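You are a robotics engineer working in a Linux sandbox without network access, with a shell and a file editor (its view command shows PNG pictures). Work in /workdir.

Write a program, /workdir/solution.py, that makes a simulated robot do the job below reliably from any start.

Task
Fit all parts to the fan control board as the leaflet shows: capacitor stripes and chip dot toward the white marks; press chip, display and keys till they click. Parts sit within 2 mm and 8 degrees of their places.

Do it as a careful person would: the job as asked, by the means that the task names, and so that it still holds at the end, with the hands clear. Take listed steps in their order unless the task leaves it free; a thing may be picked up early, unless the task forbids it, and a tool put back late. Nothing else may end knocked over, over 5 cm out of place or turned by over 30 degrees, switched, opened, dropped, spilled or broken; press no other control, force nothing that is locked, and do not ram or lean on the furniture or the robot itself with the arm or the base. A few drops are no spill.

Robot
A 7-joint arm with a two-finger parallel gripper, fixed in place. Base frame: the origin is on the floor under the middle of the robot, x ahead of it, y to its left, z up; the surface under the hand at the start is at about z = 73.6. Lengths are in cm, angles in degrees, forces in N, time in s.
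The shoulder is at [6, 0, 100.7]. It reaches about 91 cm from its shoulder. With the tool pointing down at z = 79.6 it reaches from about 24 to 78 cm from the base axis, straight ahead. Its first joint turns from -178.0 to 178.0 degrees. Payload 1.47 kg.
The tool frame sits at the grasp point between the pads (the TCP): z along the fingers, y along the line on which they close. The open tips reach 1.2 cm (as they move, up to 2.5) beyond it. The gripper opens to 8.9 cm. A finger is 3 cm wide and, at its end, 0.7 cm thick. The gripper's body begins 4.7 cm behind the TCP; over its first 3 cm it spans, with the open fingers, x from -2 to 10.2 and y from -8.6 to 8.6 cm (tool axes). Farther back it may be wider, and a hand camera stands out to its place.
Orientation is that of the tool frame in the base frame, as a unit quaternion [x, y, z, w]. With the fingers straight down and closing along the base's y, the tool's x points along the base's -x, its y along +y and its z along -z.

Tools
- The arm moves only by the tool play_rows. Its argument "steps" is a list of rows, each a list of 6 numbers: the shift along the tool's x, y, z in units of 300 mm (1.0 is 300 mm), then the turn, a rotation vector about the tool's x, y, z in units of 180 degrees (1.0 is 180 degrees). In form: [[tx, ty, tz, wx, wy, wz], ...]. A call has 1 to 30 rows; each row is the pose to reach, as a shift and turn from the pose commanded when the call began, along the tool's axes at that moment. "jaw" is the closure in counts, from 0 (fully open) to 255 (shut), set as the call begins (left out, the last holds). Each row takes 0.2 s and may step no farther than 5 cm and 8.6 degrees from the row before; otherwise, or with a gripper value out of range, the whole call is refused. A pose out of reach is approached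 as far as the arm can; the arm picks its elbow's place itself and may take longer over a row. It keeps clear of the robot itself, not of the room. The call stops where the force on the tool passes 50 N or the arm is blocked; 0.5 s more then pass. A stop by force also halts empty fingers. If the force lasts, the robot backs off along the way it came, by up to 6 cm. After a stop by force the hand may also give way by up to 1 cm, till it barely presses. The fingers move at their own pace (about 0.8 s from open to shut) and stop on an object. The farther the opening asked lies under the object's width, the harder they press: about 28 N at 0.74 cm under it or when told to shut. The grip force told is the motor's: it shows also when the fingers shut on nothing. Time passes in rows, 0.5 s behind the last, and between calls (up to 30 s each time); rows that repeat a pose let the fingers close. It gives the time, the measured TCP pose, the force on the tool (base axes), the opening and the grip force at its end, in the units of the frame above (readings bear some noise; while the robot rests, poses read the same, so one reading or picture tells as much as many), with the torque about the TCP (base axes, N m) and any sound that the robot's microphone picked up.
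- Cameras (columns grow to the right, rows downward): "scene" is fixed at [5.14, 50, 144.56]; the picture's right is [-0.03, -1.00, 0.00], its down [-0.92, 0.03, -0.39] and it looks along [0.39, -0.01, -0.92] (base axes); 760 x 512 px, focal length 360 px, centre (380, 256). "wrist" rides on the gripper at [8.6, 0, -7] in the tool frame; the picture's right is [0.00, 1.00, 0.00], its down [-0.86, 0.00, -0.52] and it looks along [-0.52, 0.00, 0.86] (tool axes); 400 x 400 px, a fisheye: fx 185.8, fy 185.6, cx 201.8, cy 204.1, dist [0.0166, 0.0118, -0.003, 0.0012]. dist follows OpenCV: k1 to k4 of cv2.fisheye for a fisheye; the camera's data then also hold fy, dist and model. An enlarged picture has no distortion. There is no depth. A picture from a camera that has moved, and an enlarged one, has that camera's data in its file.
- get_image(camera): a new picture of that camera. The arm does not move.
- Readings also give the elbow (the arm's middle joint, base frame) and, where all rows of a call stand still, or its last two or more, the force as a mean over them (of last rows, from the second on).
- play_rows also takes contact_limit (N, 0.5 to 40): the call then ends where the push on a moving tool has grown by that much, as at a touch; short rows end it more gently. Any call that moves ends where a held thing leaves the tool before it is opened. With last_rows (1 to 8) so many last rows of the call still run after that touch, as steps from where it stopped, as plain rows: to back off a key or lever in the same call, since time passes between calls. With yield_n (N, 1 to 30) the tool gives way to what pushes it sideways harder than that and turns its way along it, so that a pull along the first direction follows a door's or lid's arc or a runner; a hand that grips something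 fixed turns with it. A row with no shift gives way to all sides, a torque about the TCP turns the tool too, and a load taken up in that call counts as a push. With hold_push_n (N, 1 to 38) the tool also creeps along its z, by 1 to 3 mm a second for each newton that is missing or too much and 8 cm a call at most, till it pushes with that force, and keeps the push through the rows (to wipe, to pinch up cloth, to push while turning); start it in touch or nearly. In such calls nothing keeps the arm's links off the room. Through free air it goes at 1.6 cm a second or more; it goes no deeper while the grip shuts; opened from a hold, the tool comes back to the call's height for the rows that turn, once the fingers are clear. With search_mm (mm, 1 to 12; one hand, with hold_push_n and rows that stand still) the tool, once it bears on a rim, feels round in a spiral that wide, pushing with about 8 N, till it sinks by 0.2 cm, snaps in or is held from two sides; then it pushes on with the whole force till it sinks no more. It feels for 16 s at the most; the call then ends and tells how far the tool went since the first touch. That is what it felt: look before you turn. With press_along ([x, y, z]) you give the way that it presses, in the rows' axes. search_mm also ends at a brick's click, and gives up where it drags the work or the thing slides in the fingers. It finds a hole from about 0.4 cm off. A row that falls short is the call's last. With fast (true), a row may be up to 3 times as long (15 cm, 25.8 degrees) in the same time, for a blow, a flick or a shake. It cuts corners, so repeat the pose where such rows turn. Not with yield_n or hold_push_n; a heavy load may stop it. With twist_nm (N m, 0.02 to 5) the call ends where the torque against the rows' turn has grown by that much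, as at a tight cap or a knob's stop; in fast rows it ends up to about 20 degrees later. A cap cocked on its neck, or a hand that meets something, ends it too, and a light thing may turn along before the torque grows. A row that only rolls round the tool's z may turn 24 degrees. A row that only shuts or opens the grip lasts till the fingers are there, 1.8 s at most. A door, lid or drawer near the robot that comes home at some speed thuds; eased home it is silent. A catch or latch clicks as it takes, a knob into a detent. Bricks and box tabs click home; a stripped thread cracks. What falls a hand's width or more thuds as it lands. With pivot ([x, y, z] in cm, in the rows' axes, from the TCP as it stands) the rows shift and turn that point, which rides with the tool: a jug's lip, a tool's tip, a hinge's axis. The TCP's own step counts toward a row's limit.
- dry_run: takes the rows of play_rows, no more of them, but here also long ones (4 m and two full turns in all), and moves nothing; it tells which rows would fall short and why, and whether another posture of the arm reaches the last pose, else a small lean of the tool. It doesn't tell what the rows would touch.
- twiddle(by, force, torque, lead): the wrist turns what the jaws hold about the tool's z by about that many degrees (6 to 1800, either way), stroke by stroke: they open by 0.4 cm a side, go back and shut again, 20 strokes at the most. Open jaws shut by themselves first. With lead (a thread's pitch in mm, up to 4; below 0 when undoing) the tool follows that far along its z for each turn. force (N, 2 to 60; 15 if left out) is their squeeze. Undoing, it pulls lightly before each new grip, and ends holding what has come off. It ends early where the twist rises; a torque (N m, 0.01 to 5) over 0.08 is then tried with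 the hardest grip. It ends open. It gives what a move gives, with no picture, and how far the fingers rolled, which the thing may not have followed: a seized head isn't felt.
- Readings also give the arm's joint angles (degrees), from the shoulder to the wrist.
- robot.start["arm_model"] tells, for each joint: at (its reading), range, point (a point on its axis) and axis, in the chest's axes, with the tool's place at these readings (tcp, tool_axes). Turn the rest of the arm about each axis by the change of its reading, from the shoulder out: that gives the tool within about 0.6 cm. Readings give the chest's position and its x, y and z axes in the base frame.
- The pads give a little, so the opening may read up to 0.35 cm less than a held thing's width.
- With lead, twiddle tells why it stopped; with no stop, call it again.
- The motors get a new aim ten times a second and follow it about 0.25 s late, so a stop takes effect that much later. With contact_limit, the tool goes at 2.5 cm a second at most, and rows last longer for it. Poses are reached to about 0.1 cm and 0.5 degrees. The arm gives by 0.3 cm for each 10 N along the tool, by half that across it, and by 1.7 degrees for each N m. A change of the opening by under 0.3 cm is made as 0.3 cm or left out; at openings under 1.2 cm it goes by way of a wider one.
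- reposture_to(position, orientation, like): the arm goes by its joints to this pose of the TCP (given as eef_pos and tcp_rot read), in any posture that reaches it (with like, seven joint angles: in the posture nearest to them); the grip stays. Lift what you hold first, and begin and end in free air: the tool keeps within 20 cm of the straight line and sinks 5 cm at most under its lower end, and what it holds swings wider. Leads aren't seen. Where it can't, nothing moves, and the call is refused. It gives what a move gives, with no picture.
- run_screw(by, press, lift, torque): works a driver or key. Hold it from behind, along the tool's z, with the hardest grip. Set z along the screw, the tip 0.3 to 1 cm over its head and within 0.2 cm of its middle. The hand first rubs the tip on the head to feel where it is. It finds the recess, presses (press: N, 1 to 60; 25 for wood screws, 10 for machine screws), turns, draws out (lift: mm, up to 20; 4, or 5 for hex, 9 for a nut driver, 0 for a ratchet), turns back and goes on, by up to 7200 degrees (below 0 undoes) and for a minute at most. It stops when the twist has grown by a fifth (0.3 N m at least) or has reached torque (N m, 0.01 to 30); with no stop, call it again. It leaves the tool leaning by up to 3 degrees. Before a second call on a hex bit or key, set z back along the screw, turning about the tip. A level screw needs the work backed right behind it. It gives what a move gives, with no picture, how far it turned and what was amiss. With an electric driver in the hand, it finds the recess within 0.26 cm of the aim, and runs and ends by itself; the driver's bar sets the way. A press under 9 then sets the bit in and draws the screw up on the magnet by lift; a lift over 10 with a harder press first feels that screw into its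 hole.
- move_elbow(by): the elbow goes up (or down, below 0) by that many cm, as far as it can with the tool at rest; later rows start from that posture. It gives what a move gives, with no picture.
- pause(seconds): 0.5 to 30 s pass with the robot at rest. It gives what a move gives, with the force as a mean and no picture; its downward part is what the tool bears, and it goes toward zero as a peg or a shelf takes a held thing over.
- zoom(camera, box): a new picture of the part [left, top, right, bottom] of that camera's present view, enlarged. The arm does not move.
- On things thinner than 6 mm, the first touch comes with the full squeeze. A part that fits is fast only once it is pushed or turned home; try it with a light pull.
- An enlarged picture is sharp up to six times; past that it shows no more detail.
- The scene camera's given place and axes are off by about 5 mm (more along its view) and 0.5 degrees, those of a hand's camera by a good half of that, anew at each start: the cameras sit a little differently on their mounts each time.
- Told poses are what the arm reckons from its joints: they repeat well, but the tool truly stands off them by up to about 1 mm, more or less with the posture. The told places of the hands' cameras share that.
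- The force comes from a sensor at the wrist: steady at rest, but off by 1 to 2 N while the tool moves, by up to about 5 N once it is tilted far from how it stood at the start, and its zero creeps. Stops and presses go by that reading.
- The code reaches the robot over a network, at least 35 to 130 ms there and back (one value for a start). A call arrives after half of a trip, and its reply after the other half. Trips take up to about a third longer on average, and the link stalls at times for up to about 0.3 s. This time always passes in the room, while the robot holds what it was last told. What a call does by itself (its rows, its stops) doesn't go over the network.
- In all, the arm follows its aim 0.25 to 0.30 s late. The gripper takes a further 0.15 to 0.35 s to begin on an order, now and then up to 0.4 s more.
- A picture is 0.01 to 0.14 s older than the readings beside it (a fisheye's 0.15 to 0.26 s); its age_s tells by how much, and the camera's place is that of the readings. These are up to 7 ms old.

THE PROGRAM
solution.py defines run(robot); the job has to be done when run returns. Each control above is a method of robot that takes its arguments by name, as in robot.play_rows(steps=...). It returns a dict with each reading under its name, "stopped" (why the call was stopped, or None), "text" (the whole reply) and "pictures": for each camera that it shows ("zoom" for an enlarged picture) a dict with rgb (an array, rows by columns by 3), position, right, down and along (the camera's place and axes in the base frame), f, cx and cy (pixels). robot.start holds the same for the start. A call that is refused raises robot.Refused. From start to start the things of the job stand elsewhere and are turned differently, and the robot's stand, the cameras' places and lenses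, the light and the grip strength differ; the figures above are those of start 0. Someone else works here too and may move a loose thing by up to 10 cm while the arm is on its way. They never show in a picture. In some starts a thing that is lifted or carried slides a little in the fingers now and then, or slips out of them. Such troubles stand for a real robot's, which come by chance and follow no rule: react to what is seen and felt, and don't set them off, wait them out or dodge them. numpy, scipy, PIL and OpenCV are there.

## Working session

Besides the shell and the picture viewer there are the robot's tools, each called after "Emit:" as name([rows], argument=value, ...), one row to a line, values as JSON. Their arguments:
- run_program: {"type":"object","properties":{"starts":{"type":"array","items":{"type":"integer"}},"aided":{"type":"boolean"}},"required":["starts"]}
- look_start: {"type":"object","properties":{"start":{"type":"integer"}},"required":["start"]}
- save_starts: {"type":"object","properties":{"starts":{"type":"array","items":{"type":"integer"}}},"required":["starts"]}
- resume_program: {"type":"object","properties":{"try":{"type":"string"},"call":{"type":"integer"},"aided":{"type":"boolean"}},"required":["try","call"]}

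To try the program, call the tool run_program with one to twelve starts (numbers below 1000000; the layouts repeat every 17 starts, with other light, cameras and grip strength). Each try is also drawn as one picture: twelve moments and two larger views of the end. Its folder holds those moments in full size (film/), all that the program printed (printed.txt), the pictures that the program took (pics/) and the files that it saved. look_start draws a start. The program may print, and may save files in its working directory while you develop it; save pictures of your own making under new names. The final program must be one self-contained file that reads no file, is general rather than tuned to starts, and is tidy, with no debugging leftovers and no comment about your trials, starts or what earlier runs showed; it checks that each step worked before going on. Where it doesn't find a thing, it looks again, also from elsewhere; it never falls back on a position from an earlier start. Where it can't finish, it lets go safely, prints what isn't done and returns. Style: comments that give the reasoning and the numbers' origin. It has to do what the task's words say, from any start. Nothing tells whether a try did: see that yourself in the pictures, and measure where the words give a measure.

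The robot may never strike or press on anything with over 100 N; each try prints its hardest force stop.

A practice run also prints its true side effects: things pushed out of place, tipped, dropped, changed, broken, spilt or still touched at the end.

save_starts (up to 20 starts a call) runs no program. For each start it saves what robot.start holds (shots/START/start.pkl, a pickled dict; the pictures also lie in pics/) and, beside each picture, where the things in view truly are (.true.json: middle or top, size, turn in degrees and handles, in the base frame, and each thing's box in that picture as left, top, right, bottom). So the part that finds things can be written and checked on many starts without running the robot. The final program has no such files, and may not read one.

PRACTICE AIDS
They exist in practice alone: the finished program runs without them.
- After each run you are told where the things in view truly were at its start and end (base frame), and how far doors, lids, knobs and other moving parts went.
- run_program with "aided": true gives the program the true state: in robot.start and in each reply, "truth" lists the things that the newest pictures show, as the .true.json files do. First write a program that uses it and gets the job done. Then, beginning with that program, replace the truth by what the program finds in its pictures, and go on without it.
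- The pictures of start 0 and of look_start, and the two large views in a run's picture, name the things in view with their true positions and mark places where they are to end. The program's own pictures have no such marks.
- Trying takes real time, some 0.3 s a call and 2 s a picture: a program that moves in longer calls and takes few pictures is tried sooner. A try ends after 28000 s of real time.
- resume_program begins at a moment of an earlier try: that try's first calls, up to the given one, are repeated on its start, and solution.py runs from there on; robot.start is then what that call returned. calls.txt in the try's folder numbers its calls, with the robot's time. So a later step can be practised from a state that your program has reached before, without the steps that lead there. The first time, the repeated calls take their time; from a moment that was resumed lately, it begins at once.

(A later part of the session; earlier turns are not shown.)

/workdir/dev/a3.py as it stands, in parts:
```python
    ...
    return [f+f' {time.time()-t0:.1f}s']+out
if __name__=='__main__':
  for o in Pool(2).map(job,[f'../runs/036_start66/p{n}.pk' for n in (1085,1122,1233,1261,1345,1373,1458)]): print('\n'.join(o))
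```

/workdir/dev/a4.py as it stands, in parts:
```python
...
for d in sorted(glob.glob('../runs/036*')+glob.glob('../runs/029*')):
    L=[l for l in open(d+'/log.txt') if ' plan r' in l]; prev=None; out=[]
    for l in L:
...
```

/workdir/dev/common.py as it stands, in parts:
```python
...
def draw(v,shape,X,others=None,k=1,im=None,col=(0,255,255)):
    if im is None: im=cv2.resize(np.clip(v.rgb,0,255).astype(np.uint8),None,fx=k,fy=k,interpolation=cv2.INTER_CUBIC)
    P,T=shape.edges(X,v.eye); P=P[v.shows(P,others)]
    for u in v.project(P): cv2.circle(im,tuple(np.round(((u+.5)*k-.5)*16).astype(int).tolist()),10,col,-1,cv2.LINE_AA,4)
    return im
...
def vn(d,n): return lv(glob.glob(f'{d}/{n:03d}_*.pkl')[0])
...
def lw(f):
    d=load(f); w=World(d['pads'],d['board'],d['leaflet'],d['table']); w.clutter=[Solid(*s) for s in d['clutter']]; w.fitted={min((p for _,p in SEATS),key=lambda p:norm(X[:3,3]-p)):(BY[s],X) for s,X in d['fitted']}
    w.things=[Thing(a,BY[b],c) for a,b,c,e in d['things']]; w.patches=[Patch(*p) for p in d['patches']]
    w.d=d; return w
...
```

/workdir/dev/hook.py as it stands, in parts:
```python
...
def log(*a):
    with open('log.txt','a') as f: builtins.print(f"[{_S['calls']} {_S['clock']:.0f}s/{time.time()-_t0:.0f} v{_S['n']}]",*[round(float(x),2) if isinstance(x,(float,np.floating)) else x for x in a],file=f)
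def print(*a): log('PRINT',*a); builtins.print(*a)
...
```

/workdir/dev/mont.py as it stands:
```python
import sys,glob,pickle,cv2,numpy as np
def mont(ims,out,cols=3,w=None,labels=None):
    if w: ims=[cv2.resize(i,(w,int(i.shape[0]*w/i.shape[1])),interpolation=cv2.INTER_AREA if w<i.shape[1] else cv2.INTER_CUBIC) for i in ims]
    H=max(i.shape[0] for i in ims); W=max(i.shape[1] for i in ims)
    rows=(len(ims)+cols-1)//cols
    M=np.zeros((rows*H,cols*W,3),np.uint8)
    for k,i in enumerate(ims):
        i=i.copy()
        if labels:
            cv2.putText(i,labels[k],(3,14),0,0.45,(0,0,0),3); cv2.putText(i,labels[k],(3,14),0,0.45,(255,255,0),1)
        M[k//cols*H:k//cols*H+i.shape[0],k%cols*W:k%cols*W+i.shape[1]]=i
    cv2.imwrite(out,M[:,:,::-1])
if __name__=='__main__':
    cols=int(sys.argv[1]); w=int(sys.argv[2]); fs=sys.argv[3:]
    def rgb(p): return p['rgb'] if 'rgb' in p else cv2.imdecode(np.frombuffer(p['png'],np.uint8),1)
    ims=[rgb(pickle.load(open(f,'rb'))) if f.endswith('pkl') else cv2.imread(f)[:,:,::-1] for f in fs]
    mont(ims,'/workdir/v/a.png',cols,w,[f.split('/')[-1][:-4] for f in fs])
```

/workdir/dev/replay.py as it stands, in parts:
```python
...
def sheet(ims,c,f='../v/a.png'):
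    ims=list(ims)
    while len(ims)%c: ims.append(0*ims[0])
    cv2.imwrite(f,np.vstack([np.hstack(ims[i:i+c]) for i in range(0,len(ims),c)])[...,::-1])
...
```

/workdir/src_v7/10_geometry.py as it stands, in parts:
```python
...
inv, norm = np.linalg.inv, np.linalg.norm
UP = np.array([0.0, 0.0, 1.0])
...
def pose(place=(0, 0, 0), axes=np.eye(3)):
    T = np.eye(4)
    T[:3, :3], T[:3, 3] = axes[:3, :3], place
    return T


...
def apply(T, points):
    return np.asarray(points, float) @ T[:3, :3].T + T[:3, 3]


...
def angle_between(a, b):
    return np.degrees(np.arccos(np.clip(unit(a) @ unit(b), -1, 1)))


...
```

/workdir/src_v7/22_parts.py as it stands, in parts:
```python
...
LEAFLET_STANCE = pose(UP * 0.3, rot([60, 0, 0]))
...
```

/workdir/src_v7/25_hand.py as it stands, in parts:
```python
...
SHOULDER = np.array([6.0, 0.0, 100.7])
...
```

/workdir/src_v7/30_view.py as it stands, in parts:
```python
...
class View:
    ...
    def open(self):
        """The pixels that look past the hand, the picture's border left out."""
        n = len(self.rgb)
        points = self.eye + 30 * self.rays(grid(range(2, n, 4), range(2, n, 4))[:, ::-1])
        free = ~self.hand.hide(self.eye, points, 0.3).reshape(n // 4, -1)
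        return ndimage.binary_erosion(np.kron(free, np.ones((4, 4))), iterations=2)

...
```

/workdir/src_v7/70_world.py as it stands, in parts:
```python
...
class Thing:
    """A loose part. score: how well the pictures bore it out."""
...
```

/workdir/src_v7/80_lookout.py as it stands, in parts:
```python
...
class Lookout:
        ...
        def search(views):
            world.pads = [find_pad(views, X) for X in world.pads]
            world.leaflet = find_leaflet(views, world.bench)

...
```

Emit:
run_program(starts=[113,114,115,116,117,118,119,120,121,122,123,125], aided=true)

```text
start 113: the program ran to its end; ended at 4108 s after 3280 calls; force stops 0; side effects: none; picture: runs/040_start113/film.png
truly, at the start (base frame, cm): fan control board middle [39.4, 49.1, 76.1], turned -45.0 degrees; round buzzer middle [23.6, 76.8, 75.9], turned -135.0 degrees; terminal strip middle [15.3, 69.5, 76.0], turned -45.0 degrees; blue relay middle [19.1, 73.3, 76.0], turned -45.0 degrees; blue relay middle [22.8, 69.5, 76.0], turned -45.0 degrees; blue relay middle [26.6, 65.8, 76.0], turned -45.0 degrees; small purple capacitor middle [59.8, 32.4, 76.3], turned 135.0 degrees; small purple capacitor middle [63.6, 28.7, 76.3], turned -45.0 degrees; tall brown capacitor middle [54.7, 41.2, 74.9], turned 40.0 degrees; tall brown capacitor middle [56.1, 36.2, 76.6], turned 135.0 degrees; yellow filter capacitor middle [6.2, 78.4, 74.7], turned 106.0 degrees; copper choke middle [34.4, 66.0, 74.9], turned 83.0 degrees; finned board cooler middle [37.7, 26.3, 74.9], turned -58.0 degrees; grey motor capacitor middle [44.0, 32.6, 74.8], turned -46.0 degrees; small transformer middle [2.2, 72.2, 75.8], turned 17.0 degrees; long chip middle [22.8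, 62.0, 75.6], turned -45.0 degrees
truly, at the end (base frame, cm): fan control board middle [39.4, 49.1, 76.1], turned -45.0 degrees; round buzzer middle [23.7, 77.4, 75.9], turned -133.0 degrees; terminal strip middle [15.6, 69.8, 76.0], turned -43.0 degrees; blue relay middle [19.3, 73.8, 76.0], turned -43.0 degrees; blue relay middle [23.1, 70.1, 76.0], turned -43.0 degrees; blue relay middle [27.0, 66.6, 76.0], turned -43.0 degrees; small purple capacitor middle [59.5, 32.1, 76.3], turned 136.0 degrees; small purple capacitor middle [63.3, 28.4, 76.3], turned -44.0 degrees; tall brown capacitor middle [39.5, 48.7, 78.4], turned -42.0 degrees; tall brown capacitor middle [55.7, 35.8, 76.6], turned 136.0 degrees; yellow filter capacitor middle [6.2, 78.4, 74.7], turned 106.0 degrees; copper choke middle [40.1, 53.5, 78.0], turned -44.0 degrees; finned board cooler middle [37.7, 26.3, 74.9], turned -58.0 degrees; grey motor capacitor middle [44.0, 32.6, 74.8], turned -46.0 degrees; small transformer middle [42.9, 50.7, 78.5], turned -45.0 degrees; long chip middle [33.1, 50.4, 77.9], turned -45.0 degrees
display: it does not go into its holes
display: stopped on the way (the held thing left the tool; the commanded pose is now the measured one)
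display: it is not where it was seen
display: the fingers missed it
display: it is nowhere in sight
GIVEUP display
chip: it is not where it was seen
white key: no grip suits the white key
white key: no grip suits the white key
white key: no grip suits the white key
white key: no grip suits the white key
white key: no grip suits the white key
white key: no grip suits the white key
GIVEUP white key
brown capacitor: stopped on the way down (stopped in row 1: the force on the tool changed by as much as was asked; the commanded pose now lies on the row's line, as far along as the tool got)
brown capacitor: stopped on the way down (stopped in row 1: the force on the tool changed by as much as was asked; the commanded pose now lies on the row's line, as far along as the tool got)
transformer: it slipped out of the fingers
Not fitted: display, white key

start 114: the program ran to its end; ended at 2881 s after 2239 calls; force stops 0; side effects: none; picture: runs/040_start114/film.png
truly, at the start (base frame, cm): fan control board middle [52.6, 8.4, 76.5], turned -96.0 degrees; round buzzer middle [56.6, 43.3, 76.3], turned 112.0 degrees; terminal strip middle [45.9, 39.7, 76.4], turned -87.0 degrees; blue relay middle [51.3, 39.9, 76.5], turned -87.0 degrees; blue relay middle [51.6, 34.7, 76.5], turned -87.0 degrees; blue relay middle [51.9, 29.4, 76.5], turned -87.0 degrees; small purple capacitor middle [54.2, -17.7, 76.7], turned 93.0 degrees; small purple capacitor middle [54.5, -23.0, 76.7], turned -87.0 degrees; tall brown capacitor middle [54.9, -30.6, 75.3], turned -28.0 degrees; tall brown capacitor middle [54.0, -12.4, 77.0], turned 93.0 degrees; yellow filter capacitor middle [57.3, 29.0, 76.7], turned 25.0 degrees; copper choke middle [51.6, 48.0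, 75.3], turned 86.0 degrees; finned board cooler middle [70.8, -21.1, 75.3], turned -28.0 degrees; grey motor capacitor middle [45.9, -32.1, 75.2], turned 148.0 degrees; small transformer middle [64.0, 39.5, 76.2], turned -152.0 degrees; long chip middle [46.5, 29.1, 76.0], turned -87.0 degrees
truly, at the end (base frame, cm): fan control board middle [52.6, 8.4, 76.5], turned -96.0 degrees; round buzzer middle [56.7, 43.1, 76.3], turned 111.0 degrees; terminal strip middle [46.0, 39.7, 76.4], turned -87.0 degrees; blue relay middle [53.4, 15.2, 78.3], turned -96.0 degrees; blue relay middle [51.7, 34.7, 76.5], turned -87.0 degrees; blue relay middle [49.0, 24.7, 75.6], turned 41.0 degrees; small purple capacitor middle [51.6, -1.7, 78.5], turned -94.0 degrees; small purple capacitor middle [54.5, -23.0, 76.7], turned -87.0 degrees; tall brown capacitor middle [56.9, -33.1, 75.3], turned 143.0 degrees; tall brown capacitor middle [54.0, -12.4, 77.0], turned 93.0 degrees; yellow filter capacitor middle [57.4, 29.1, 76.7], turned 25.0 degrees; copper choke middle [56.5, 10.7, 78.4], turned -93.0 degrees; finned board cooler middle [70.8, -21.1, 75.3], turned -28.0 degrees; grey motor capacitor middle [55.2, -2.1, 78.7], turned -96.0 degrees; small transformer middle [64.0, 39.5, 76.2], turned -152.0 degrees; long chip middle [49.6, 14.1, 78.3], turned -96.0 degrees
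purple capacitor: it does not stand in its seat
All parts are fitted.

start 115: the program ran to its end; ended at 4222 s after 3262 calls; force stops 0; side effects: none; picture: runs/040_start115/film.png
truly, at the start (base frame, cm): fan control board middle [47.1, 2.3, 75.5], turned -104.0 degrees; round buzzer middle [38.4, 42.8, 74.3], turned -99.0 degrees; terminal strip middle [42.5, 34.5, 75.4], turned -92.0 degrees; blue relay middle [47.9, 34.3, 75.5], turned -92.0 degrees; blue relay middle [47.8, 29.0, 75.5], turned -92.0 degrees; blue relay middle [47.6, 23.7, 75.5], turned -92.0 degrees; small purple capacitor middle [46.1, -21.5, 75.7], turned -58.0 degrees; small purple capacitor middle [45.9, -28.7, 75.7], turned -92.0 degrees; tall brown capacitor middle [39.0, -33.4, 74.3], turned -3.0 degrees; tall brown capacitor middle [46.2, -18.1, 76.0], turned 88.0 degrees; yellow filter capacitor middle [60.3, 34.5, 74.1], turned -74.0 degrees; copper choke middle [43.0, 42.4, 74.3], turned 86.0 degrees; finned board cooler middle [51.2, -35.8, 74.3], turned -30.0 degrees; grey motor capacitor middle [31.6, -2.9, 74.2], turned -19.0 degrees; small transformer middle [55.3, 43.1, 75.2], turned -16.0 degrees; long chip middle [42.2, 23.9, 75.0], turned -92.0 degrees
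truly, at the end (base frame, cm): fan control board middle [47.1, 2.3, 75.5], turned -104.0 degrees; round buzzer middle [38.4, 42.8, 74.3], turned -99.0 degrees; terminal strip middle [53.0, 11.5, 77.2], turned -104.0 degrees; blue relay middle [47.9, 34.3, 75.5], turned -92.0 degrees; blue relay middle [47.8, 29.0, 75.5], turned -92.0 degrees; blue relay middle [29.0, 46.6, 74.3], turned -121.0 degrees; small purple capacitor middle [45.4, -4.6, 77.5], turned -104.0 degrees; tall brown capacitor middle [46.2, -18.1, 76.0], turned 88.0 degrees; yellow filter capacitor middle [60.3, 34.5, 74.1], turned -74.0 degrees; copper choke middle [43.0, 42.4, 74.3], turned 86.0 degrees; finned board cooler middle [51.2, -35.8, 74.3], turned -30.0 degrees; grey motor capacitor middle [48.2, -8.4, 77.7], turned 76.0 degrees; small transformer middle [68.4, 31.4, 74.9], turned 136.0 degrees; long chip middle [44.8, 8.4, 77.3], turned -104.0 degrees; two-digit display middle [30.7, 48.8, 74.8], turned 170.0 degrees; red key cap middle [43.0, 1.0, 77.7], turned 103.0 degrees
display: it does not go into its holes
display: it does not go into its holes
display: it does not go into its holes
display: it does not go into its holes
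GIVEUP display
relay: the fingers missed it
relay: the fingers missed it
relay: the fingers missed it
relay: its pins are not underneath
relay: stopped on the way down (stopped in row 2: the force on the tool changed by as much as was asked; the commanded pose now lies on the row's line, as far along as the tool got)
relay: the fingers missed it
GIVEUP relay
transformer: it is nowhere in sight
transformer: it is not where it was seen
GIVEUP transformer
Not fitted: display, relay, transformer

start 116: the program ran to its end; ended at 2441 s after 1824 calls; force stops 0; side effects: none; picture: runs/040_start116/film.png
truly, at the start (base frame, cm): fan control board middle [44.4, 9.7, 76.2], turned 2.0 degrees; round buzzer middle [52.2, 49.5, 74.9], turned -141.0 degrees; terminal strip middle [45.6, 39.1, 76.1], turned -91.0 degrees; blue relay middle [51.0, 39.1, 76.1], turned -91.0 degrees; blue relay middle [50.9, 33.8, 76.1], turned -91.0 degrees; blue relay middle [50.9, 28.5, 76.1], turned -91.0 degrees; small purple capacitor middle [50.2, -18.6, 76.3], turned 89.0 degrees; small purple capacitor middle [50.1, -23.9, 76.3], turned -91.0 degrees; tall brown capacitor middle [36.5, -30.9, 75.0], turned 20.0 degrees; tall brown capacitor middle [50.3, -13.3, 76.6], turned 89.0 degrees; yellow filter capacitor middle [35.9, 29.5, 74.8], turned -90.0 degrees; copper choke middle [47.1, 45.3, 75.0], turned 84.0 degrees; finned board cooler middle [30.4, -24.0, 75.0], turned 178.0 degrees; grey motor capacitor middle [45.5, -7.8, 74.9], turned 160.0 degrees; small transformer middle [34.3, 47.0, 75.8], turned -63.0 degrees; long chip middle [45.5, 28.5, 75.6], turned -91.0 degrees
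truly, at the end (base frame, cm): fan control board middle [44.4, 9.7, 76.2], turned 2.0 degrees; round buzzer middle [52.2, 49.5, 74.9], turned -141.0 degrees; terminal strip middle [45.6, 39.2, 76.1], turned -91.0 degrees; blue relay middle [51.0, 39.1, 76.1], turned -91.0 degrees; blue relay middle [50.9, 33.8, 76.1], turned -91.0 degrees; blue relay middle [37.6, 9.4, 77.9], turned 2.0 degrees; small purple capacitor middle [50.2, -18.6, 76.3], turned 89.0 degrees; tall brown capacitor middle [36.5, -30.9, 75.0], turned 20.0 degrees; tall brown capacitor middle [50.3, -13.3, 76.6], turned 89.0 degrees; yellow filter capacitor middle [38.0, 13.1, 78.1], turned -178.0 degrees; copper choke middle [47.1, 45.3, 75.0], turned 84.0 degrees; finned board cooler middle [50.1, 13.5, 78.4], turned -179.0 degrees; grey motor capacitor middle [45.7, -8.6, 74.9], turned 173.0 degrees; small transformer middle [45.6, 13.3, 78.5], turned 2.0 degrees; long chip middle [40.9, 55.6, 74.6], turned 80.0 degrees; two-digit display middle [34.3, 5.7, 78.1], turned 2.0 degrees
GIVEUP chip
relay: after pressing, its top is +0.48 cm off
Not fitted: chip

start 117: the program ran to its end; ended at 3025 s after 2351 calls; force stops 0; side effects: none; picture: runs/040_start117/film.png
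truly, at the start (base frame, cm): fan control board middle [42.8, 44.1, 76.8], turned -41.0 degrees; round buzzer middle [32.7, 77.3, 75.5], turned 55.0 degrees; terminal strip middle [18.7, 63.0, 76.7], turned -43.0 degrees; blue relay middle [22.4, 66.9, 76.7], turned -43.0 degrees; blue relay middle [26.2, 63.3, 76.7], turned -43.0 degrees; blue relay middle [30.1, 59.7, 76.7], turned -43.0 degrees; small purple capacitor middle [64.8, 27.8, 76.9], turned 137.0 degrees; small purple capacitor middle [68.6, 24.2, 76.9], turned -43.0 degrees; tall brown capacitor middle [41.8, 28.0, 75.6], turned 61.0 degrees; tall brown capacitor middle [60.9, 31.4, 77.2], turned 137.0 degrees; yellow filter capacitor middle [8.7, 63.3, 75.3], turned 93.0 degrees; copper choke middle [29.3, 76.5, 75.5], turned 145.0 degrees; finned board cooler middle [71.7, 14.4, 75.6], turned 82.0 degrees; grey motor capacitor middle [79.1, 33.6, 75.5], turned -136.0 degrees; small transformer middle [17.4, 78.0, 76.4], turned -34.0 degrees; long chip middle [26.5, 55.8, 76.2], turned -43.0 degrees
truly, at the end (base frame, cm): fan control board middle [42.8, 44.1, 76.8], turned -41.0 degrees; round buzzer middle [32.7, 77.3, 75.5], turned 55.0 degrees; terminal strip middle [37.5, 53.6, 78.5], turned 138.0 degrees; blue relay middle [22.3, 66.9, 76.7], turned -42.0 degrees; blue relay middle [26.2, 63.3, 76.7], turned -42.0 degrees; blue relay middle [30.1, 59.7, 76.7], turned -42.0 degrees; small purple capacitor middle [56.4, 35.3, 75.4], turned 43.0 degrees; small purple capacitor middle [50.4, 37.3, 78.7], turned -42.0 degrees; tall brown capacitor middle [45.5, 41.4, 79.0], turned -39.0 degrees; tall brown capacitor middle [60.9, 31.3, 77.2], turned 137.0 degrees; yellow filter capacitor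 middle [8.7, 63.3, 75.3], turned 93.0 degrees; copper choke middle [29.3, 76.5, 75.5], turned 145.0 degrees; finned board cooler middle [49.5, 43.0, 79.0], turned 138.0 degrees; grey motor capacitor middle [79.1, 33.6, 75.5], turned -136.0 degrees; small transformer middle [17.4, 78.0, 76.4], turned -34.0 degrees; long chip middle [32.2, 55.5, 75.2], turned -130.0 degrees
display: it does not go into its holes
display: the fingers missed it
display: it does not go into its holes
display: it does not go into its holes
display: stopped on the way (the held thing left the tool; the commanded pose is now the measured one)
chip: no grip suits the chip
chip: no grip suits the chip
chip: no grip suits the chip
chip: no grip suits the chip
chip: no grip suits the chip
chip: no grip suits the chip
GIVEUP chip
Not fitted: chip

start 118: the program ran to its end; ended at 3223 s after 2426 calls; force stops 1, the hardest at 50 N; side effects: none; picture: runs/040_start118/film.png
truly, at the start (base frame, cm): fan control board middle [46.3, 5.6, 75.1], turned 73.0 degrees; round buzzer middle [35.5, 21.9, 73.9], turned 39.0 degrees; terminal strip middle [49.5, 37.2, 75.0], turned -97.0 degrees; blue relay middle [54.9, 36.6, 75.1], turned -97.0 degrees; blue relay middle [54.3, 31.3, 75.1], turned -97.0 degrees; blue relay middle [53.7, 26.1, 75.1], turned -97.0 degrees; small purple capacitor middle [48.2, -20.7, 75.3], turned 83.0 degrees; small purple capacitor middle [47.6, -26.0, 75.3], turned -97.0 degrees; tall brown capacitor middle [32.0, -0.1, 73.9], turned 176.0 degrees; tall brown capacitor middle [48.8, -15.5, 75.6], turned 83.0 degrees; yellow filter capacitor middle [38.3, 27.9, 74.0], turned -157.0 degrees; copper choke middle [58.4, 19.8, 73.9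], turned -1.0 degrees; finned board cooler middle [63.9, -33.6, 73.9], turned -97.0 degrees; grey motor capacitor middle [43.1, -32.4, 73.8], turned -153.0 degrees; small transformer middle [48.3, 50.0, 74.8], turned 129.0 degrees; long chip middle [48.3, 26.7, 74.6], turned -97.0 degrees
truly, at the end (base frame, cm): fan control board middle [46.3, 5.6, 75.1], turned 73.0 degrees; round buzzer middle [49.4, 3.4, 76.7], turned 75.0 degrees; terminal strip middle [39.9, -3.2, 76.8], turned -107.0 degrees; blue relay middle [44.4, -0.9, 76.9], turned 73.0 degrees; blue relay middle [54.3, 31.3, 75.1], turned -97.0 degrees; blue relay middle [53.7, 26.1, 75.1], turned -97.0 degrees; small purple capacitor middle [52.3, -38.3, 73.8], turned 80.0 degrees; small purple capacitor middle [47.7, -26.2, 75.3], turned -96.0 degrees; tall brown capacitor middle [32.0, -0.1, 73.9], turned 176.0 degrees; tall brown capacitor middle [48.8, -15.7, 75.6], turned 84.0 degrees; yellow filter capacitor middle [38.2, 27.9, 74.0], turned -157.0 degrees; copper choke middle [42.1, 4.0, 77.0], turned 70.0 degrees; finned board cooler middle [63.9, -33.6, 73.9], turned -97.0 degrees; grey motor capacitor middle [45.8, 16.4, 77.3], turned -107.0 degrees; small transformer middle [48.3, 50.0, 74.8], turned 129.0 degrees; long chip middle [48.2, -0.6, 76.9], turned 73.0 degrees
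chip: stopped on the way (the held thing left the tool; the commanded pose is now the measured one)
terminal strip: stopped on the way (the force on the tool passed its limit at 50 N (the readings are from after the stop); the commanded pose is now the measured one)
GIVEUP purple capacitor
Not fitted: purple capacitor

start 119: the program ran to its end; ended at 4322 s after 3468 calls; force stops 0; side effects: cb big can on the floor; picture: runs/040_start119/film.png
truly, at the start (base frame, cm): fan control board middle [32.2, 42.2, 75.5], turned -42.0 degrees; round buzzer middle [31.3, 75.0, 74.3], turned 57.0 degrees; terminal strip middle [9.1, 63.5, 75.4], turned -47.0 degrees; blue relay middle [13.1, 67.2, 75.5], turned -47.0 degrees; blue relay middle [16.7, 63.3, 75.5], turned -47.0 degrees; blue relay middle [20.3, 59.5, 75.5], turned -47.0 degrees; tall brown capacitor middle [65.1, 29.3, 74.4], turned -155.0 degrees; tall brown capacitor middle [49.0, 29.1, 76.0], turned 133.0 degrees; yellow filter capacitor middle [7.1, 48.4, 74.1], turned 148.0 degrees; copper choke middle [25.2, 76.8, 74.3], turned -120.0 degrees; finned board cooler middle [25.1, 28.9, 74.3], turned 30.0 degrees; grey motor capacitor middle [35.4, 54.4, 74.2], turned 142.0 degrees; small transformer middle [7.8, 74.4, 75.2], turned -84.0 degrees; long chip middle [16.4, 55.7, 75.0], turned -47.0 degrees; two-digit display middle [12.8, 59.6, 75.2], turned -47.0 degrees; red key cap middle [29.9, 20.9, 74.1], turned -155.0 degrees
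truly, at the end (base frame, cm): fan control board middle [32.1, 42.0, 75.5], turned -41.0 degrees; round buzzer middle [41.9, 84.1, 74.3], turned -158.0 degrees; terminal strip middle [9.1, 63.5, 75.4], turned -47.0 degrees; blue relay middle [29.6, 44.2, 77.3], turned -42.0 degrees; blue relay middle [16.7, 63.3, 75.5], turned -47.0 degrees; blue relay middle [20.3, 59.5, 75.5], turned -46.0 degrees; small purple capacitor middle [52.7, 25.2, 75.7], turned 133.0 degrees; tall brown capacitor middle [32.2, 41.7, 77.8], turned -42.0 degrees; yellow filter capacitor middle [7.1, 48.4, 74.1], turned 148.0 degrees; finned board cooler middle [25.1, 28.9, 74.3], turned 30.0 degrees; grey motor capacitor middle [35.4, 54.4, 74.2], turned 142.0 degrees; small transformer middle [7.8, 74.4, 75.2], turned -84.0 degrees; long chip middle [25.7, 42.9, 77.3], turned -41.0 degrees; two-digit display middle [22.0, 46.1, 77.5], turned -41.0 degrees; cream key cap middle [46.4, 25.9, 75.5], turned -2.0 degrees; cream key cap middle [48.7, 21.5, 75.5], turned -47.0 degrees
chip: the fingers missed it
chip: it is not where it was seen
chip: stopped on the way (the held thing left the tool; the commanded pose is now the measured one)
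chip: it is not where it was seen
buzzer: no grip suits the buzzer
buzzer: no grip suits the buzzer
buzzer: no grip suits the buzzer
buzzer: no grip suits the buzzer
buzzer: no grip suits the buzzer
buzzer: no grip suits the buzzer
GIVEUP buzzer
relay: the fingers missed it
choke: it is nowhere in sight
choke: it is nowhere in sight
GIVEUP choke
GIVEUP yellow capacitor
GIVEUP cooler
Not fitted: buzzer, choke, yellow capacitor, cooler

start 120: the program ran to its end; ended at 2470 s after 1719 calls; force stops 0; side effects: none; picture: runs/040_start120/film.png
truly, at the start (base frame, cm): fan control board middle [35.9, 45.8, 76.1], turned -45.0 degrees; round buzzer middle [25.9, 76.7, 74.9], turned 140.0 degrees; terminal strip middle [10.7, 65.9, 76.0], turned -43.0 degrees; blue relay middle [14.3, 69.8, 76.0], turned -43.0 degrees; blue relay middle [18.2, 66.2, 76.0], turned -43.0 degrees; blue relay middle [22.1, 62.6, 76.0], turned -43.0 degrees; small purple capacitor middle [56.7, 30.6, 76.3], turned 137.0 degrees; small purple capacitor middle [60.6, 27.0, 76.3], turned -43.0 degrees; tall brown capacitor middle [33.7, 30.9, 74.9], turned -14.0 degrees; tall brown capacitor middle [52.8, 34.2, 76.6], turned 137.0 degrees; yellow filter capacitor middle [-2.0, 62.2, 74.7], turned 1.0 degrees; copper choke middle [31.9, 65.8, 74.9], turned -131.0 degrees; finned board cooler middle [26.9, 25.2, 74.9], turned 154.0 degrees; grey motor capacitor middle [49.6, 48.3, 74.8], turned -113.0 degrees; small transformer middle [4.3, 70.7, 75.8], turned 164.0 degrees; long chip middle [18.5, 58.6, 75.6], turned -43.0 degrees
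truly, at the end (base frame, cm): fan control board middle [35.9, 45.8, 76.1], turned -45.0 degrees; round buzzer middle [25.9, 76.7, 74.9], turned 140.0 degrees; terminal strip middle [31.3, 55.7, 77.8], turned -45.0 degrees; blue relay middle [7.9, 68.5, 76.0], turned -48.0 degrees; blue relay middle [11.5, 64.6, 76.0], turned -48.0 degrees; blue relay middle [15.0, 60.6, 76.0], turned -46.0 degrees; small purple capacitor middle [60.6, 27.0, 76.3], turned -43.0 degrees; tall brown capacitor middle [36.0, 45.5, 78.4], turned -46.0 degrees; tall brown capacitor middle [52.8, 34.2, 76.6], turned 137.0 degrees; yellow filter capacitor middle [-4.7, 59.4, 74.7], turned 34.0 degrees; copper choke middle [31.9, 65.8, 74.9], turned -131.0 degrees; finned board cooler middle [26.9, 25.2, 74.9], turned 154.0 degrees; grey motor capacitor middle [49.6, 48.3, 74.8], turned -113.0 degrees; small transformer middle [39.4, 47.4, 78.5], turned -45.0 degrees; long chip middle [29.6, 47.1, 77.9], turned -45.0 degrees; two-digit display middle [26.1, 50.6, 78.1], turned -45.0 degrees
chip: it is not where it was seen
chip: stopped on the way (the held thing left the tool; the commanded pose is now the measured one)
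white key: stopped on the way down (stopped in row 1: the force on the tool changed by as much as was asked; the commanded pose now lies on the row's line, as far along as the tool got)
white key: stopped on the way (the held thing left the tool; the commanded pose is now the measured one)
purple capacitor: no grip suits the purple capacitor
purple capacitor: no grip suits the purple capacitor
purple capacitor: no grip suits the purple capacitor
purple capacitor: no grip suits the purple capacitor
purple capacitor: no grip suits the purple capacitor
purple capacitor: no grip suits the purple capacitor
GIVEUP purple capacitor
transformer: it is not where it was seen
Not fitted: purple capacitor

start 121: the program ran to its end; ended at 2787 s after 1925 calls; force stops 0; side effects: none; picture: runs/040_start121/film.png
truly, at the start (base frame, cm): fan control board middle [50.9, 11.1, 76.8], turned -80.0 degrees; round buzzer middle [55.7, 50.9, 75.6], turned -31.0 degrees; terminal strip middle [45.5, 42.7, 76.7], turned -87.0 degrees; blue relay middle [50.9, 43.0, 76.8], turned -87.0 degrees; blue relay middle [51.2, 37.7, 76.8], turned -87.0 degrees; blue relay middle [51.5, 32.4, 76.8], turned -87.0 degrees; tall brown capacitor middle [74.0, -16.5, 75.7], turned -13.0 degrees; tall brown capacitor middle [53.7, -9.3, 77.3], turned 93.0 degrees; yellow filter capacitor middle [33.8, 47.1, 75.4], turned 116.0 degrees; copper choke middle [53.3, 56.6, 75.6], turned 15.0 degrees; finned board cooler middle [33.2, -11.4, 75.6], turned -113.0 degrees; grey motor capacitor middle [65.3, -32.2, 75.5], turned -49.0 degrees; small transformer middle [45.7, 51.3, 76.5], turned 76.0 degrees; long chip middle [46.1, 32.1, 76.3], turned -87.0 degrees; two-digit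 display middle [45.8, 37.4, 76.5], turned -87.0 degrees; red key cap middle [34.1, 1.8, 75.4], turned -159.0 degrees
truly, at the end (base frame, cm): fan control board middle [50.9, 11.1, 76.8], turned -80.0 degrees; round buzzer middle [47.1, 11.6, 78.4], turned 101.0 degrees; terminal strip middle [52.6, 21.9, 78.5], turned -80.0 degrees; blue relay middle [50.3, 14.4, 78.6], turned -80.0 degrees; blue relay middle [51.2, 37.7, 76.8], turned -87.0 degrees; blue relay middle [51.5, 32.4, 76.8], turned -87.0 degrees; small purple capacitor middle [54.0, -14.6, 77.0], turned 93.0 degrees; tall brown capacitor middle [53.7, -9.3, 77.3], turned 93.0 degrees; yellow filter capacitor middle [53.3, 18.0, 78.7], turned 100.0 degrees; copper choke middle [53.3, 56.6, 75.6], turned 15.0 degrees; finned board cooler middle [33.2, -11.4, 75.6], turned -113.0 degrees; grey motor capacitor middle [65.3, -32.2, 75.5], turned -49.0 degrees; small transformer middle [45.7, 51.3, 76.5], turned 76.0 degrees; long chip middle [46.4, 15.8, 78.6], turned -80.0 degrees; two-digit display middle [45.5, 20.6, 78.8], turned -80.0 degrees; red key cap middle [47.8, 8.3, 79.0], turned 96.0 degrees
display: it does not go into its holes
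relay: stopped on the way down (stopped in row 1: the force on the tool changed by as much as was asked; the commanded pose now lies on the row's line, as far along as the tool got)
relay: stopped on the way down (stopped in row 1: the force on the tool changed by as much as was asked; the commanded pose now lies on the row's line, as far along as the tool got)
relay: stopped on the way down (stopped in row 1: the force on the tool changed by as much as was asked; the commanded pose now lies on the row's line, as far along as the tool got)
relay: stopped on the way down (stopped in row 1: the force on the tool changed by as much as was asked; the commanded pose now lies on the row's line, as far along as the tool got)
All parts are fitted.

start 122: the program ran to its end; ended at 2431 s after 1846 calls; force stops 0; side effects: none; picture: runs/040_start122/film.png
truly, at the start (base frame, cm): fan control board middle [44.7, 44.4, 75.9], turned -56.0 degrees; round buzzer middle [12.1, 75.9, 74.6], turned 120.0 degrees; terminal strip middle [20.0, 63.8, 75.8], turned -49.0 degrees; blue relay middle [24.0, 67.4, 75.8], turned -49.0 degrees; blue relay middle [27.5, 63.4, 75.8], turned -49.0 degrees; blue relay middle [31.0, 59.4, 75.8], turned -49.0 degrees; small purple capacitor middle [62.1, 24.0, 76.0], turned 131.0 degrees; tall brown capacitor middle [46.4, 23.7, 74.7], turned -137.0 degrees; tall brown capacitor middle [58.6, 28.0, 76.3], turned 131.0 degrees; yellow filter capacitor middle [35.2, 74.0, 74.4], turned 93.0 degrees; copper choke middle [42.8, 76.5, 74.7], turned -121.0 degrees; finned board cooler middle [41.9, 24.3, 74.7], turned 98.0 degrees; grey motor capacitor middle [65.2, 11.8, 74.6], turned 74.0 degrees; small transformer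 middle [20.7, 47.2, 75.5], turned -54.0 degrees; long chip middle [27.0, 55.8, 75.3], turned -49.0 degrees; two-digit display middle [23.5, 59.8, 75.5], turned -49.0 degrees
truly, at the end (base frame, cm): fan control board middle [44.7, 44.4, 75.9], turned -56.0 degrees; round buzzer middle [12.1, 75.9, 74.6], turned 120.0 degrees; terminal strip middle [20.0, 63.8, 75.8], turned -49.0 degrees; blue relay middle [38.9, 53.0, 77.6], turned -56.0 degrees; blue relay middle [27.5, 63.4, 75.8], turned -49.0 degrees; blue relay middle [28.9, 39.8, 74.9], turned 0.0 degrees; small purple capacitor middle [48.7, 38.6, 77.8], turned -54.0 degrees; small purple capacitor middle [65.6, 19.5, 76.0], turned -50.0 degrees; tall brown capacitor middle [44.7, 44.1, 78.1], turned -54.0 degrees; tall brown capacitor middle [58.8, 27.6, 76.3], turned 130.0 degrees; yellow filter capacitor middle [35.2, 74.0, 74.4], turned 93.0 degrees; copper choke middle [31.6, 84.0, 74.7], turned 60.0 degrees; finned board cooler middle [41.9, 24.3, 74.7], turned 98.0 degrees; grey motor capacitor middle [53.5, 38.0, 78.0], turned -56.0 degrees; small transformer middle [20.7, 47.2, 75.5], turned -54.0 degrees; long chip middle [38.7, 46.9, 77.6], turned -56.0 degrees
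chip: stopped on the way (the held thing left the tool; the commanded pose is now the measured one)
choke: it is nowhere in sight
choke: no grip suits the choke
choke: no grip suits the choke
choke: no grip suits the choke
GIVEUP choke
Not fitted: choke

start 123: the program ran to its end; ended at 2824 s after 2048 calls; force stops 0; side effects: none; picture: runs/040_start123/film.png
truly, at the start (base frame, cm): fan control board middle [43.7, 29.4, 76.3], turned 60.0 degrees; round buzzer middle [34.7, 65.7, 75.1], turned -73.0 degrees; terminal strip middle [45.9, 61.2, 76.2], turned -95.0 degrees; blue relay middle [51.2, 60.7, 76.3], turned -95.0 degrees; blue relay middle [50.8, 55.4, 76.3], turned -95.0 degrees; blue relay middle [50.3, 50.1, 76.3], turned -95.0 degrees; small purple capacitor middle [46.2, 3.2, 76.5], turned 85.0 degrees; small purple capacitor middle [45.8, -2.1, 76.5], turned -95.0 degrees; tall brown capacitor middle [73.8, 4.0, 75.2], turned -124.0 degrees; tall brown capacitor middle [46.7, 8.5, 76.8], turned 85.0 degrees; yellow filter capacitor middle [56.7, 64.9, 75.5], turned -169.0 degrees; copper choke middle [53.2, 68.9, 75.1], turned -125.0 degrees; finned board cooler middle [27.0, 26.9, 75.1], turned 121.0 degrees; grey motor capacitor middle [47.6, -13.2, 75.0], turned -171.0 degrees; small transformer middle [37.3, 74.7, 76.0], turned 70.0 degrees; long chip middle [44.9, 50.6, 75.8], turned -95.0 degrees
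truly, at the end (base frame, cm): fan control board middle [49.1, 28.5, 76.3], turned 61.0 degrees; round buzzer middle [34.7, 65.7, 75.1], turned -73.0 degrees; terminal strip middle [45.9, 61.2, 76.2], turned -95.0 degrees; blue relay middle [51.2, 60.7, 76.3], turned -95.0 degrees; blue relay middle [50.8, 55.4, 76.3], turned -95.0 degrees; blue relay middle [47.5, 25.6, 78.1], turned 61.0 degrees; small purple capacitor middle [49.4, 13.0, 75.0], turned 33.0 degrees; small purple capacitor middle [45.8, -2.1, 76.5], turned -95.0 degrees; tall brown capacitor middle [73.8, 4.0, 75.2], turned -124.0 degrees; tall brown capacitor middle [46.7, 8.5, 76.8], turned 85.0 degrees; yellow filter capacitor middle [56.7, 64.9, 75.5], turned -169.0 degrees; copper choke middle [53.2, 68.9, 75.1], turned -125.0 degrees; finned board cooler middle [48.8, 35.3, 78.5], turned 61.0 degrees; grey motor capacitor middle [50.9, 39.2, 78.5], turned 60.0 degrees; small transformer middle [37.3, 74.7, 76.0], turned 70.0 degrees; long chip middle [49.6, 22.0, 78.1], turned 61.0 degrees
Looking around: the board is not where it was seen
purple capacitor: no grip suits the purple capacitor
purple capacitor: no grip suits the purple capacitor
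purple capacitor: no grip suits the purple capacitor
purple capacitor: no grip suits the purple capacitor
purple capacitor: no grip suits the purple capacitor
purple capacitor: no grip suits the purple capacitor
GIVEUP purple capacitor
grey capacitor: no free way leads there
Not fitted: purple capacitor

start 125: the program ran to its end; ended at 4763 s after 3654 calls; force stops 0; side effects: cb transformer on the floor; picture: runs/040_start125/film.png
truly, at the start (base frame, cm): fan control board middle [44.7, -0.6, 75.9], turned -97.0 degrees; round buzzer middle [33.3, 16.8, 74.6], turned -148.0 degrees; terminal strip middle [43.9, 30.0, 75.8], turned -94.0 degrees; blue relay middle [49.2, 29.6, 75.8], turned -94.0 degrees; blue relay middle [48.9, 24.3, 75.8], turned -94.0 degrees; blue relay middle [48.5, 19.0, 75.8], turned -94.0 degrees; small purple capacitor middle [45.1, -27.9, 76.0], turned 86.0 degrees; small purple capacitor middle [44.7, -33.2, 76.0], turned -94.0 degrees; tall brown capacitor middle [54.4, -36.7, 74.7], turned -98.0 degrees; tall brown capacitor middle [45.5, -22.7, 76.3], turned 86.0 degrees; yellow filter capacitor middle [56.3, 12.1, 74.4], turned -72.0 degrees; copper choke middle [30.1, 28.7, 74.7], turned 106.0 degrees; finned board cooler middle [65.4, -33.2, 74.7], turned 149.0 degrees; grey motor capacitor middle [32.5, -1.6, 74.6], turned -61.0 degrees; small transformer middle [27.7, 20.1, 75.5], turned 69.0 degrees; long chip middle [43.1, 19.4, 75.3], turned -94.0 degrees
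truly, at the end (base frame, cm): fan control board middle [46.4, -3.9, 75.9], turned -96.0 degrees; round buzzer middle [43.0, -2.3, 77.4], turned -95.0 degrees; terminal strip middle [44.0, 30.0, 75.8], turned -94.0 degrees; blue relay middle [51.7, 40.8, 74.7], turned 51.0 degrees; blue relay middle [47.2, 2.9, 77.6], turned -96.0 degrees; blue relay middle [48.6, 19.1, 75.8], turned -94.0 degrees; small purple capacitor middle [45.1, -27.9, 76.0], turned 86.0 degrees; small purple capacitor middle [44.7, -33.2, 76.0], turned -94.0 degrees; tall brown capacitor middle [46.1, -4.1, 78.1], turned -97.0 degrees; tall brown capacitor middle [45.5, -22.7, 76.3], turned 86.0 degrees; yellow filter capacitor middle [56.3, 12.1, 74.4], turned -72.0 degrees; copper choke middle [30.1, 28.7, 74.7], turned 106.0 degrees; finned board cooler middle [49.3, -10.0, 78.1], turned 83.0 degrees; grey motor capacitor middle [32.5, -1.6, 74.6], turned -61.0 degrees; long chip middle [43.4, 1.9, 77.6], turned -96.0 degrees; two-digit display middle [43.8, 6.4, 78.0], turned 84.0 degrees
Looking around: the board is not where it was seen
display: it does not go into its holes
white key: no grip suits the white key
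white key: no grip suits the white key
white key: no grip suits the white key
white key: no grip suits the white key
white key: no grip suits the white key
white key: no grip suits the white key
GIVEUP white key
relay: its pins are not underneath
transformer: it slipped out of the fingers
transformer: it is nowhere in sight
transformer: it is nowhere in sight
GIVEUP transformer
Not fitted: white key, transformer
```

```bash
cd /workdir/dev && cp -r ../src ../src_v7 && cat > g1.py <<'E'
"""the 'no grip suits' cases of a run"""
from common import *
import re
def cases_(run):
    for d in sorted(glob.glob(f'../runs/{run}_start*')):
        L=open(d+'/log.txt').read().split('\n'); seen=set()
        for k,l in enumerate(L):
            m=re.search('no grip suits the (.*)',l)
            if m and m[1] not in seen:
                seen.add(m[1]); call=int(l[1:].split()[0]); vn_=int(re.search(r'v(\d+)',l)[1])
                w=lw([f for f in sorted(glob.glob(d+'/w[0-9]*.pk')) if int(f[-7:-3])>=call][0])
                I=[I for I in map(load,sorted((f for f in glob.glob(d+'/i*.pk') if int(os.path.basename(f)[1:].split('_')[0])<vn_),key=lambda f:[int(x) for x in os.path.basename(f)[1:-3].split('_')])) if I['m'][1]==m[1] and I['m'][0]>.3][-1]
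                yield d,w,Thing(I['m'][0],BY[m[1]],I['m'][2]),I
if __name__=='__main__':
    ims=[]
    for d,w,t,I in cases_(sys.argv[1]):
        print(d[-3:],t.shape.name,round(t.score,2),'t',angle_between(t.pose[:3,2],UP).round(),'board',apply(inv(w.board),t.centre).round(1),'pad',min((apply(inv(p),t.centre).round(1) for p in w.pads),key=norm),'leaf',apply(inv(w.leaflet@inv(LEAFLET_STANCE)),t.centre).round(1),'r',norm((t.centre-SHOULDER)[:2]).round())
        for n in I['views'][:2]:
            v=vn(d,n); im=cv2.resize(draw(v,t.shape,t.pose),(260,260)); cv2.putText(im,d[-3:],(3,16),0,.5,(0,0,255),2); ims.append(im)
    from replay import sheet; sheet(ims,6)
E
python3 g1.py 040; grep -c . p8.txt; grep -o "FAIL\|LOOP" p8.txt | sort | uniq -c; tr '|' '\n' < p8.txt | sed 's/.*s: //' | grep "FAIL\|LOOP" | cut -c1-100 | sort | head -40
```

```text
113 white key 0.72 t 90.0 board [16.4 -6.3 -2.6] pad [-9.8 -6.3  0.6] leaf [  6.4 -26.2   0.6] r 52.0
117 chip 0.58 t 0.0 board [-15.5   2.3  -2.6] pad [9.7 1.7 0.6] leaf [-19.6 -13.8   0.6] r 62.0
119 buzzer 0.67 t 31.0 board [-20.4  38.1  -2.3] pad [ 2.2 35.3  0.9] leaf [-23.7  18.9   0.9] r 92.0
120 purple capacitor 0.49 t 90.0 board [15.   4.1 -2.5] pad [-10.3   3.2   0.7] leaf [ 20.7 -12.9   0.7] r 58.0
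122 choke 0.62 t 90.0 board [-39.9  11.5  -2.5] pad [-12.6  19.5   0.7] leaf [-40.2   4.    0.7] r 88.0
123 purple capacitor 0.63 t 90.0 board [-13.4  -8.   -2.5] pad [-9.9  5.3  0.7] leaf [ 20.6 -13.5   0.7] r 45.0
125 white key 0.65 t 90.0 board [15.1 -6.4 -2.6] pad [-9.3 -4.7  0.6] leaf [ 18.3 -19.5   0.6] r 37.0
51
      8 FAIL
buzzer t90 [-15.5   5.9  -2.4] FAIL
chip t180 [-16.4  -3.   -2.9] FAIL
choke t90 [-1.4  1.3  0.7] FAIL
purple t90 [ 9.4 -4.5  0.6] FAIL
red ke t180 [ 9.1 -3.3  0.5] FAIL
yellow t180 [-4.1  2.6  0.9] FAIL
yellow t90 [-5.6  2.2  0.6] FAIL
yellow t90 [-7.7  1.8  0.6] FAIL
```

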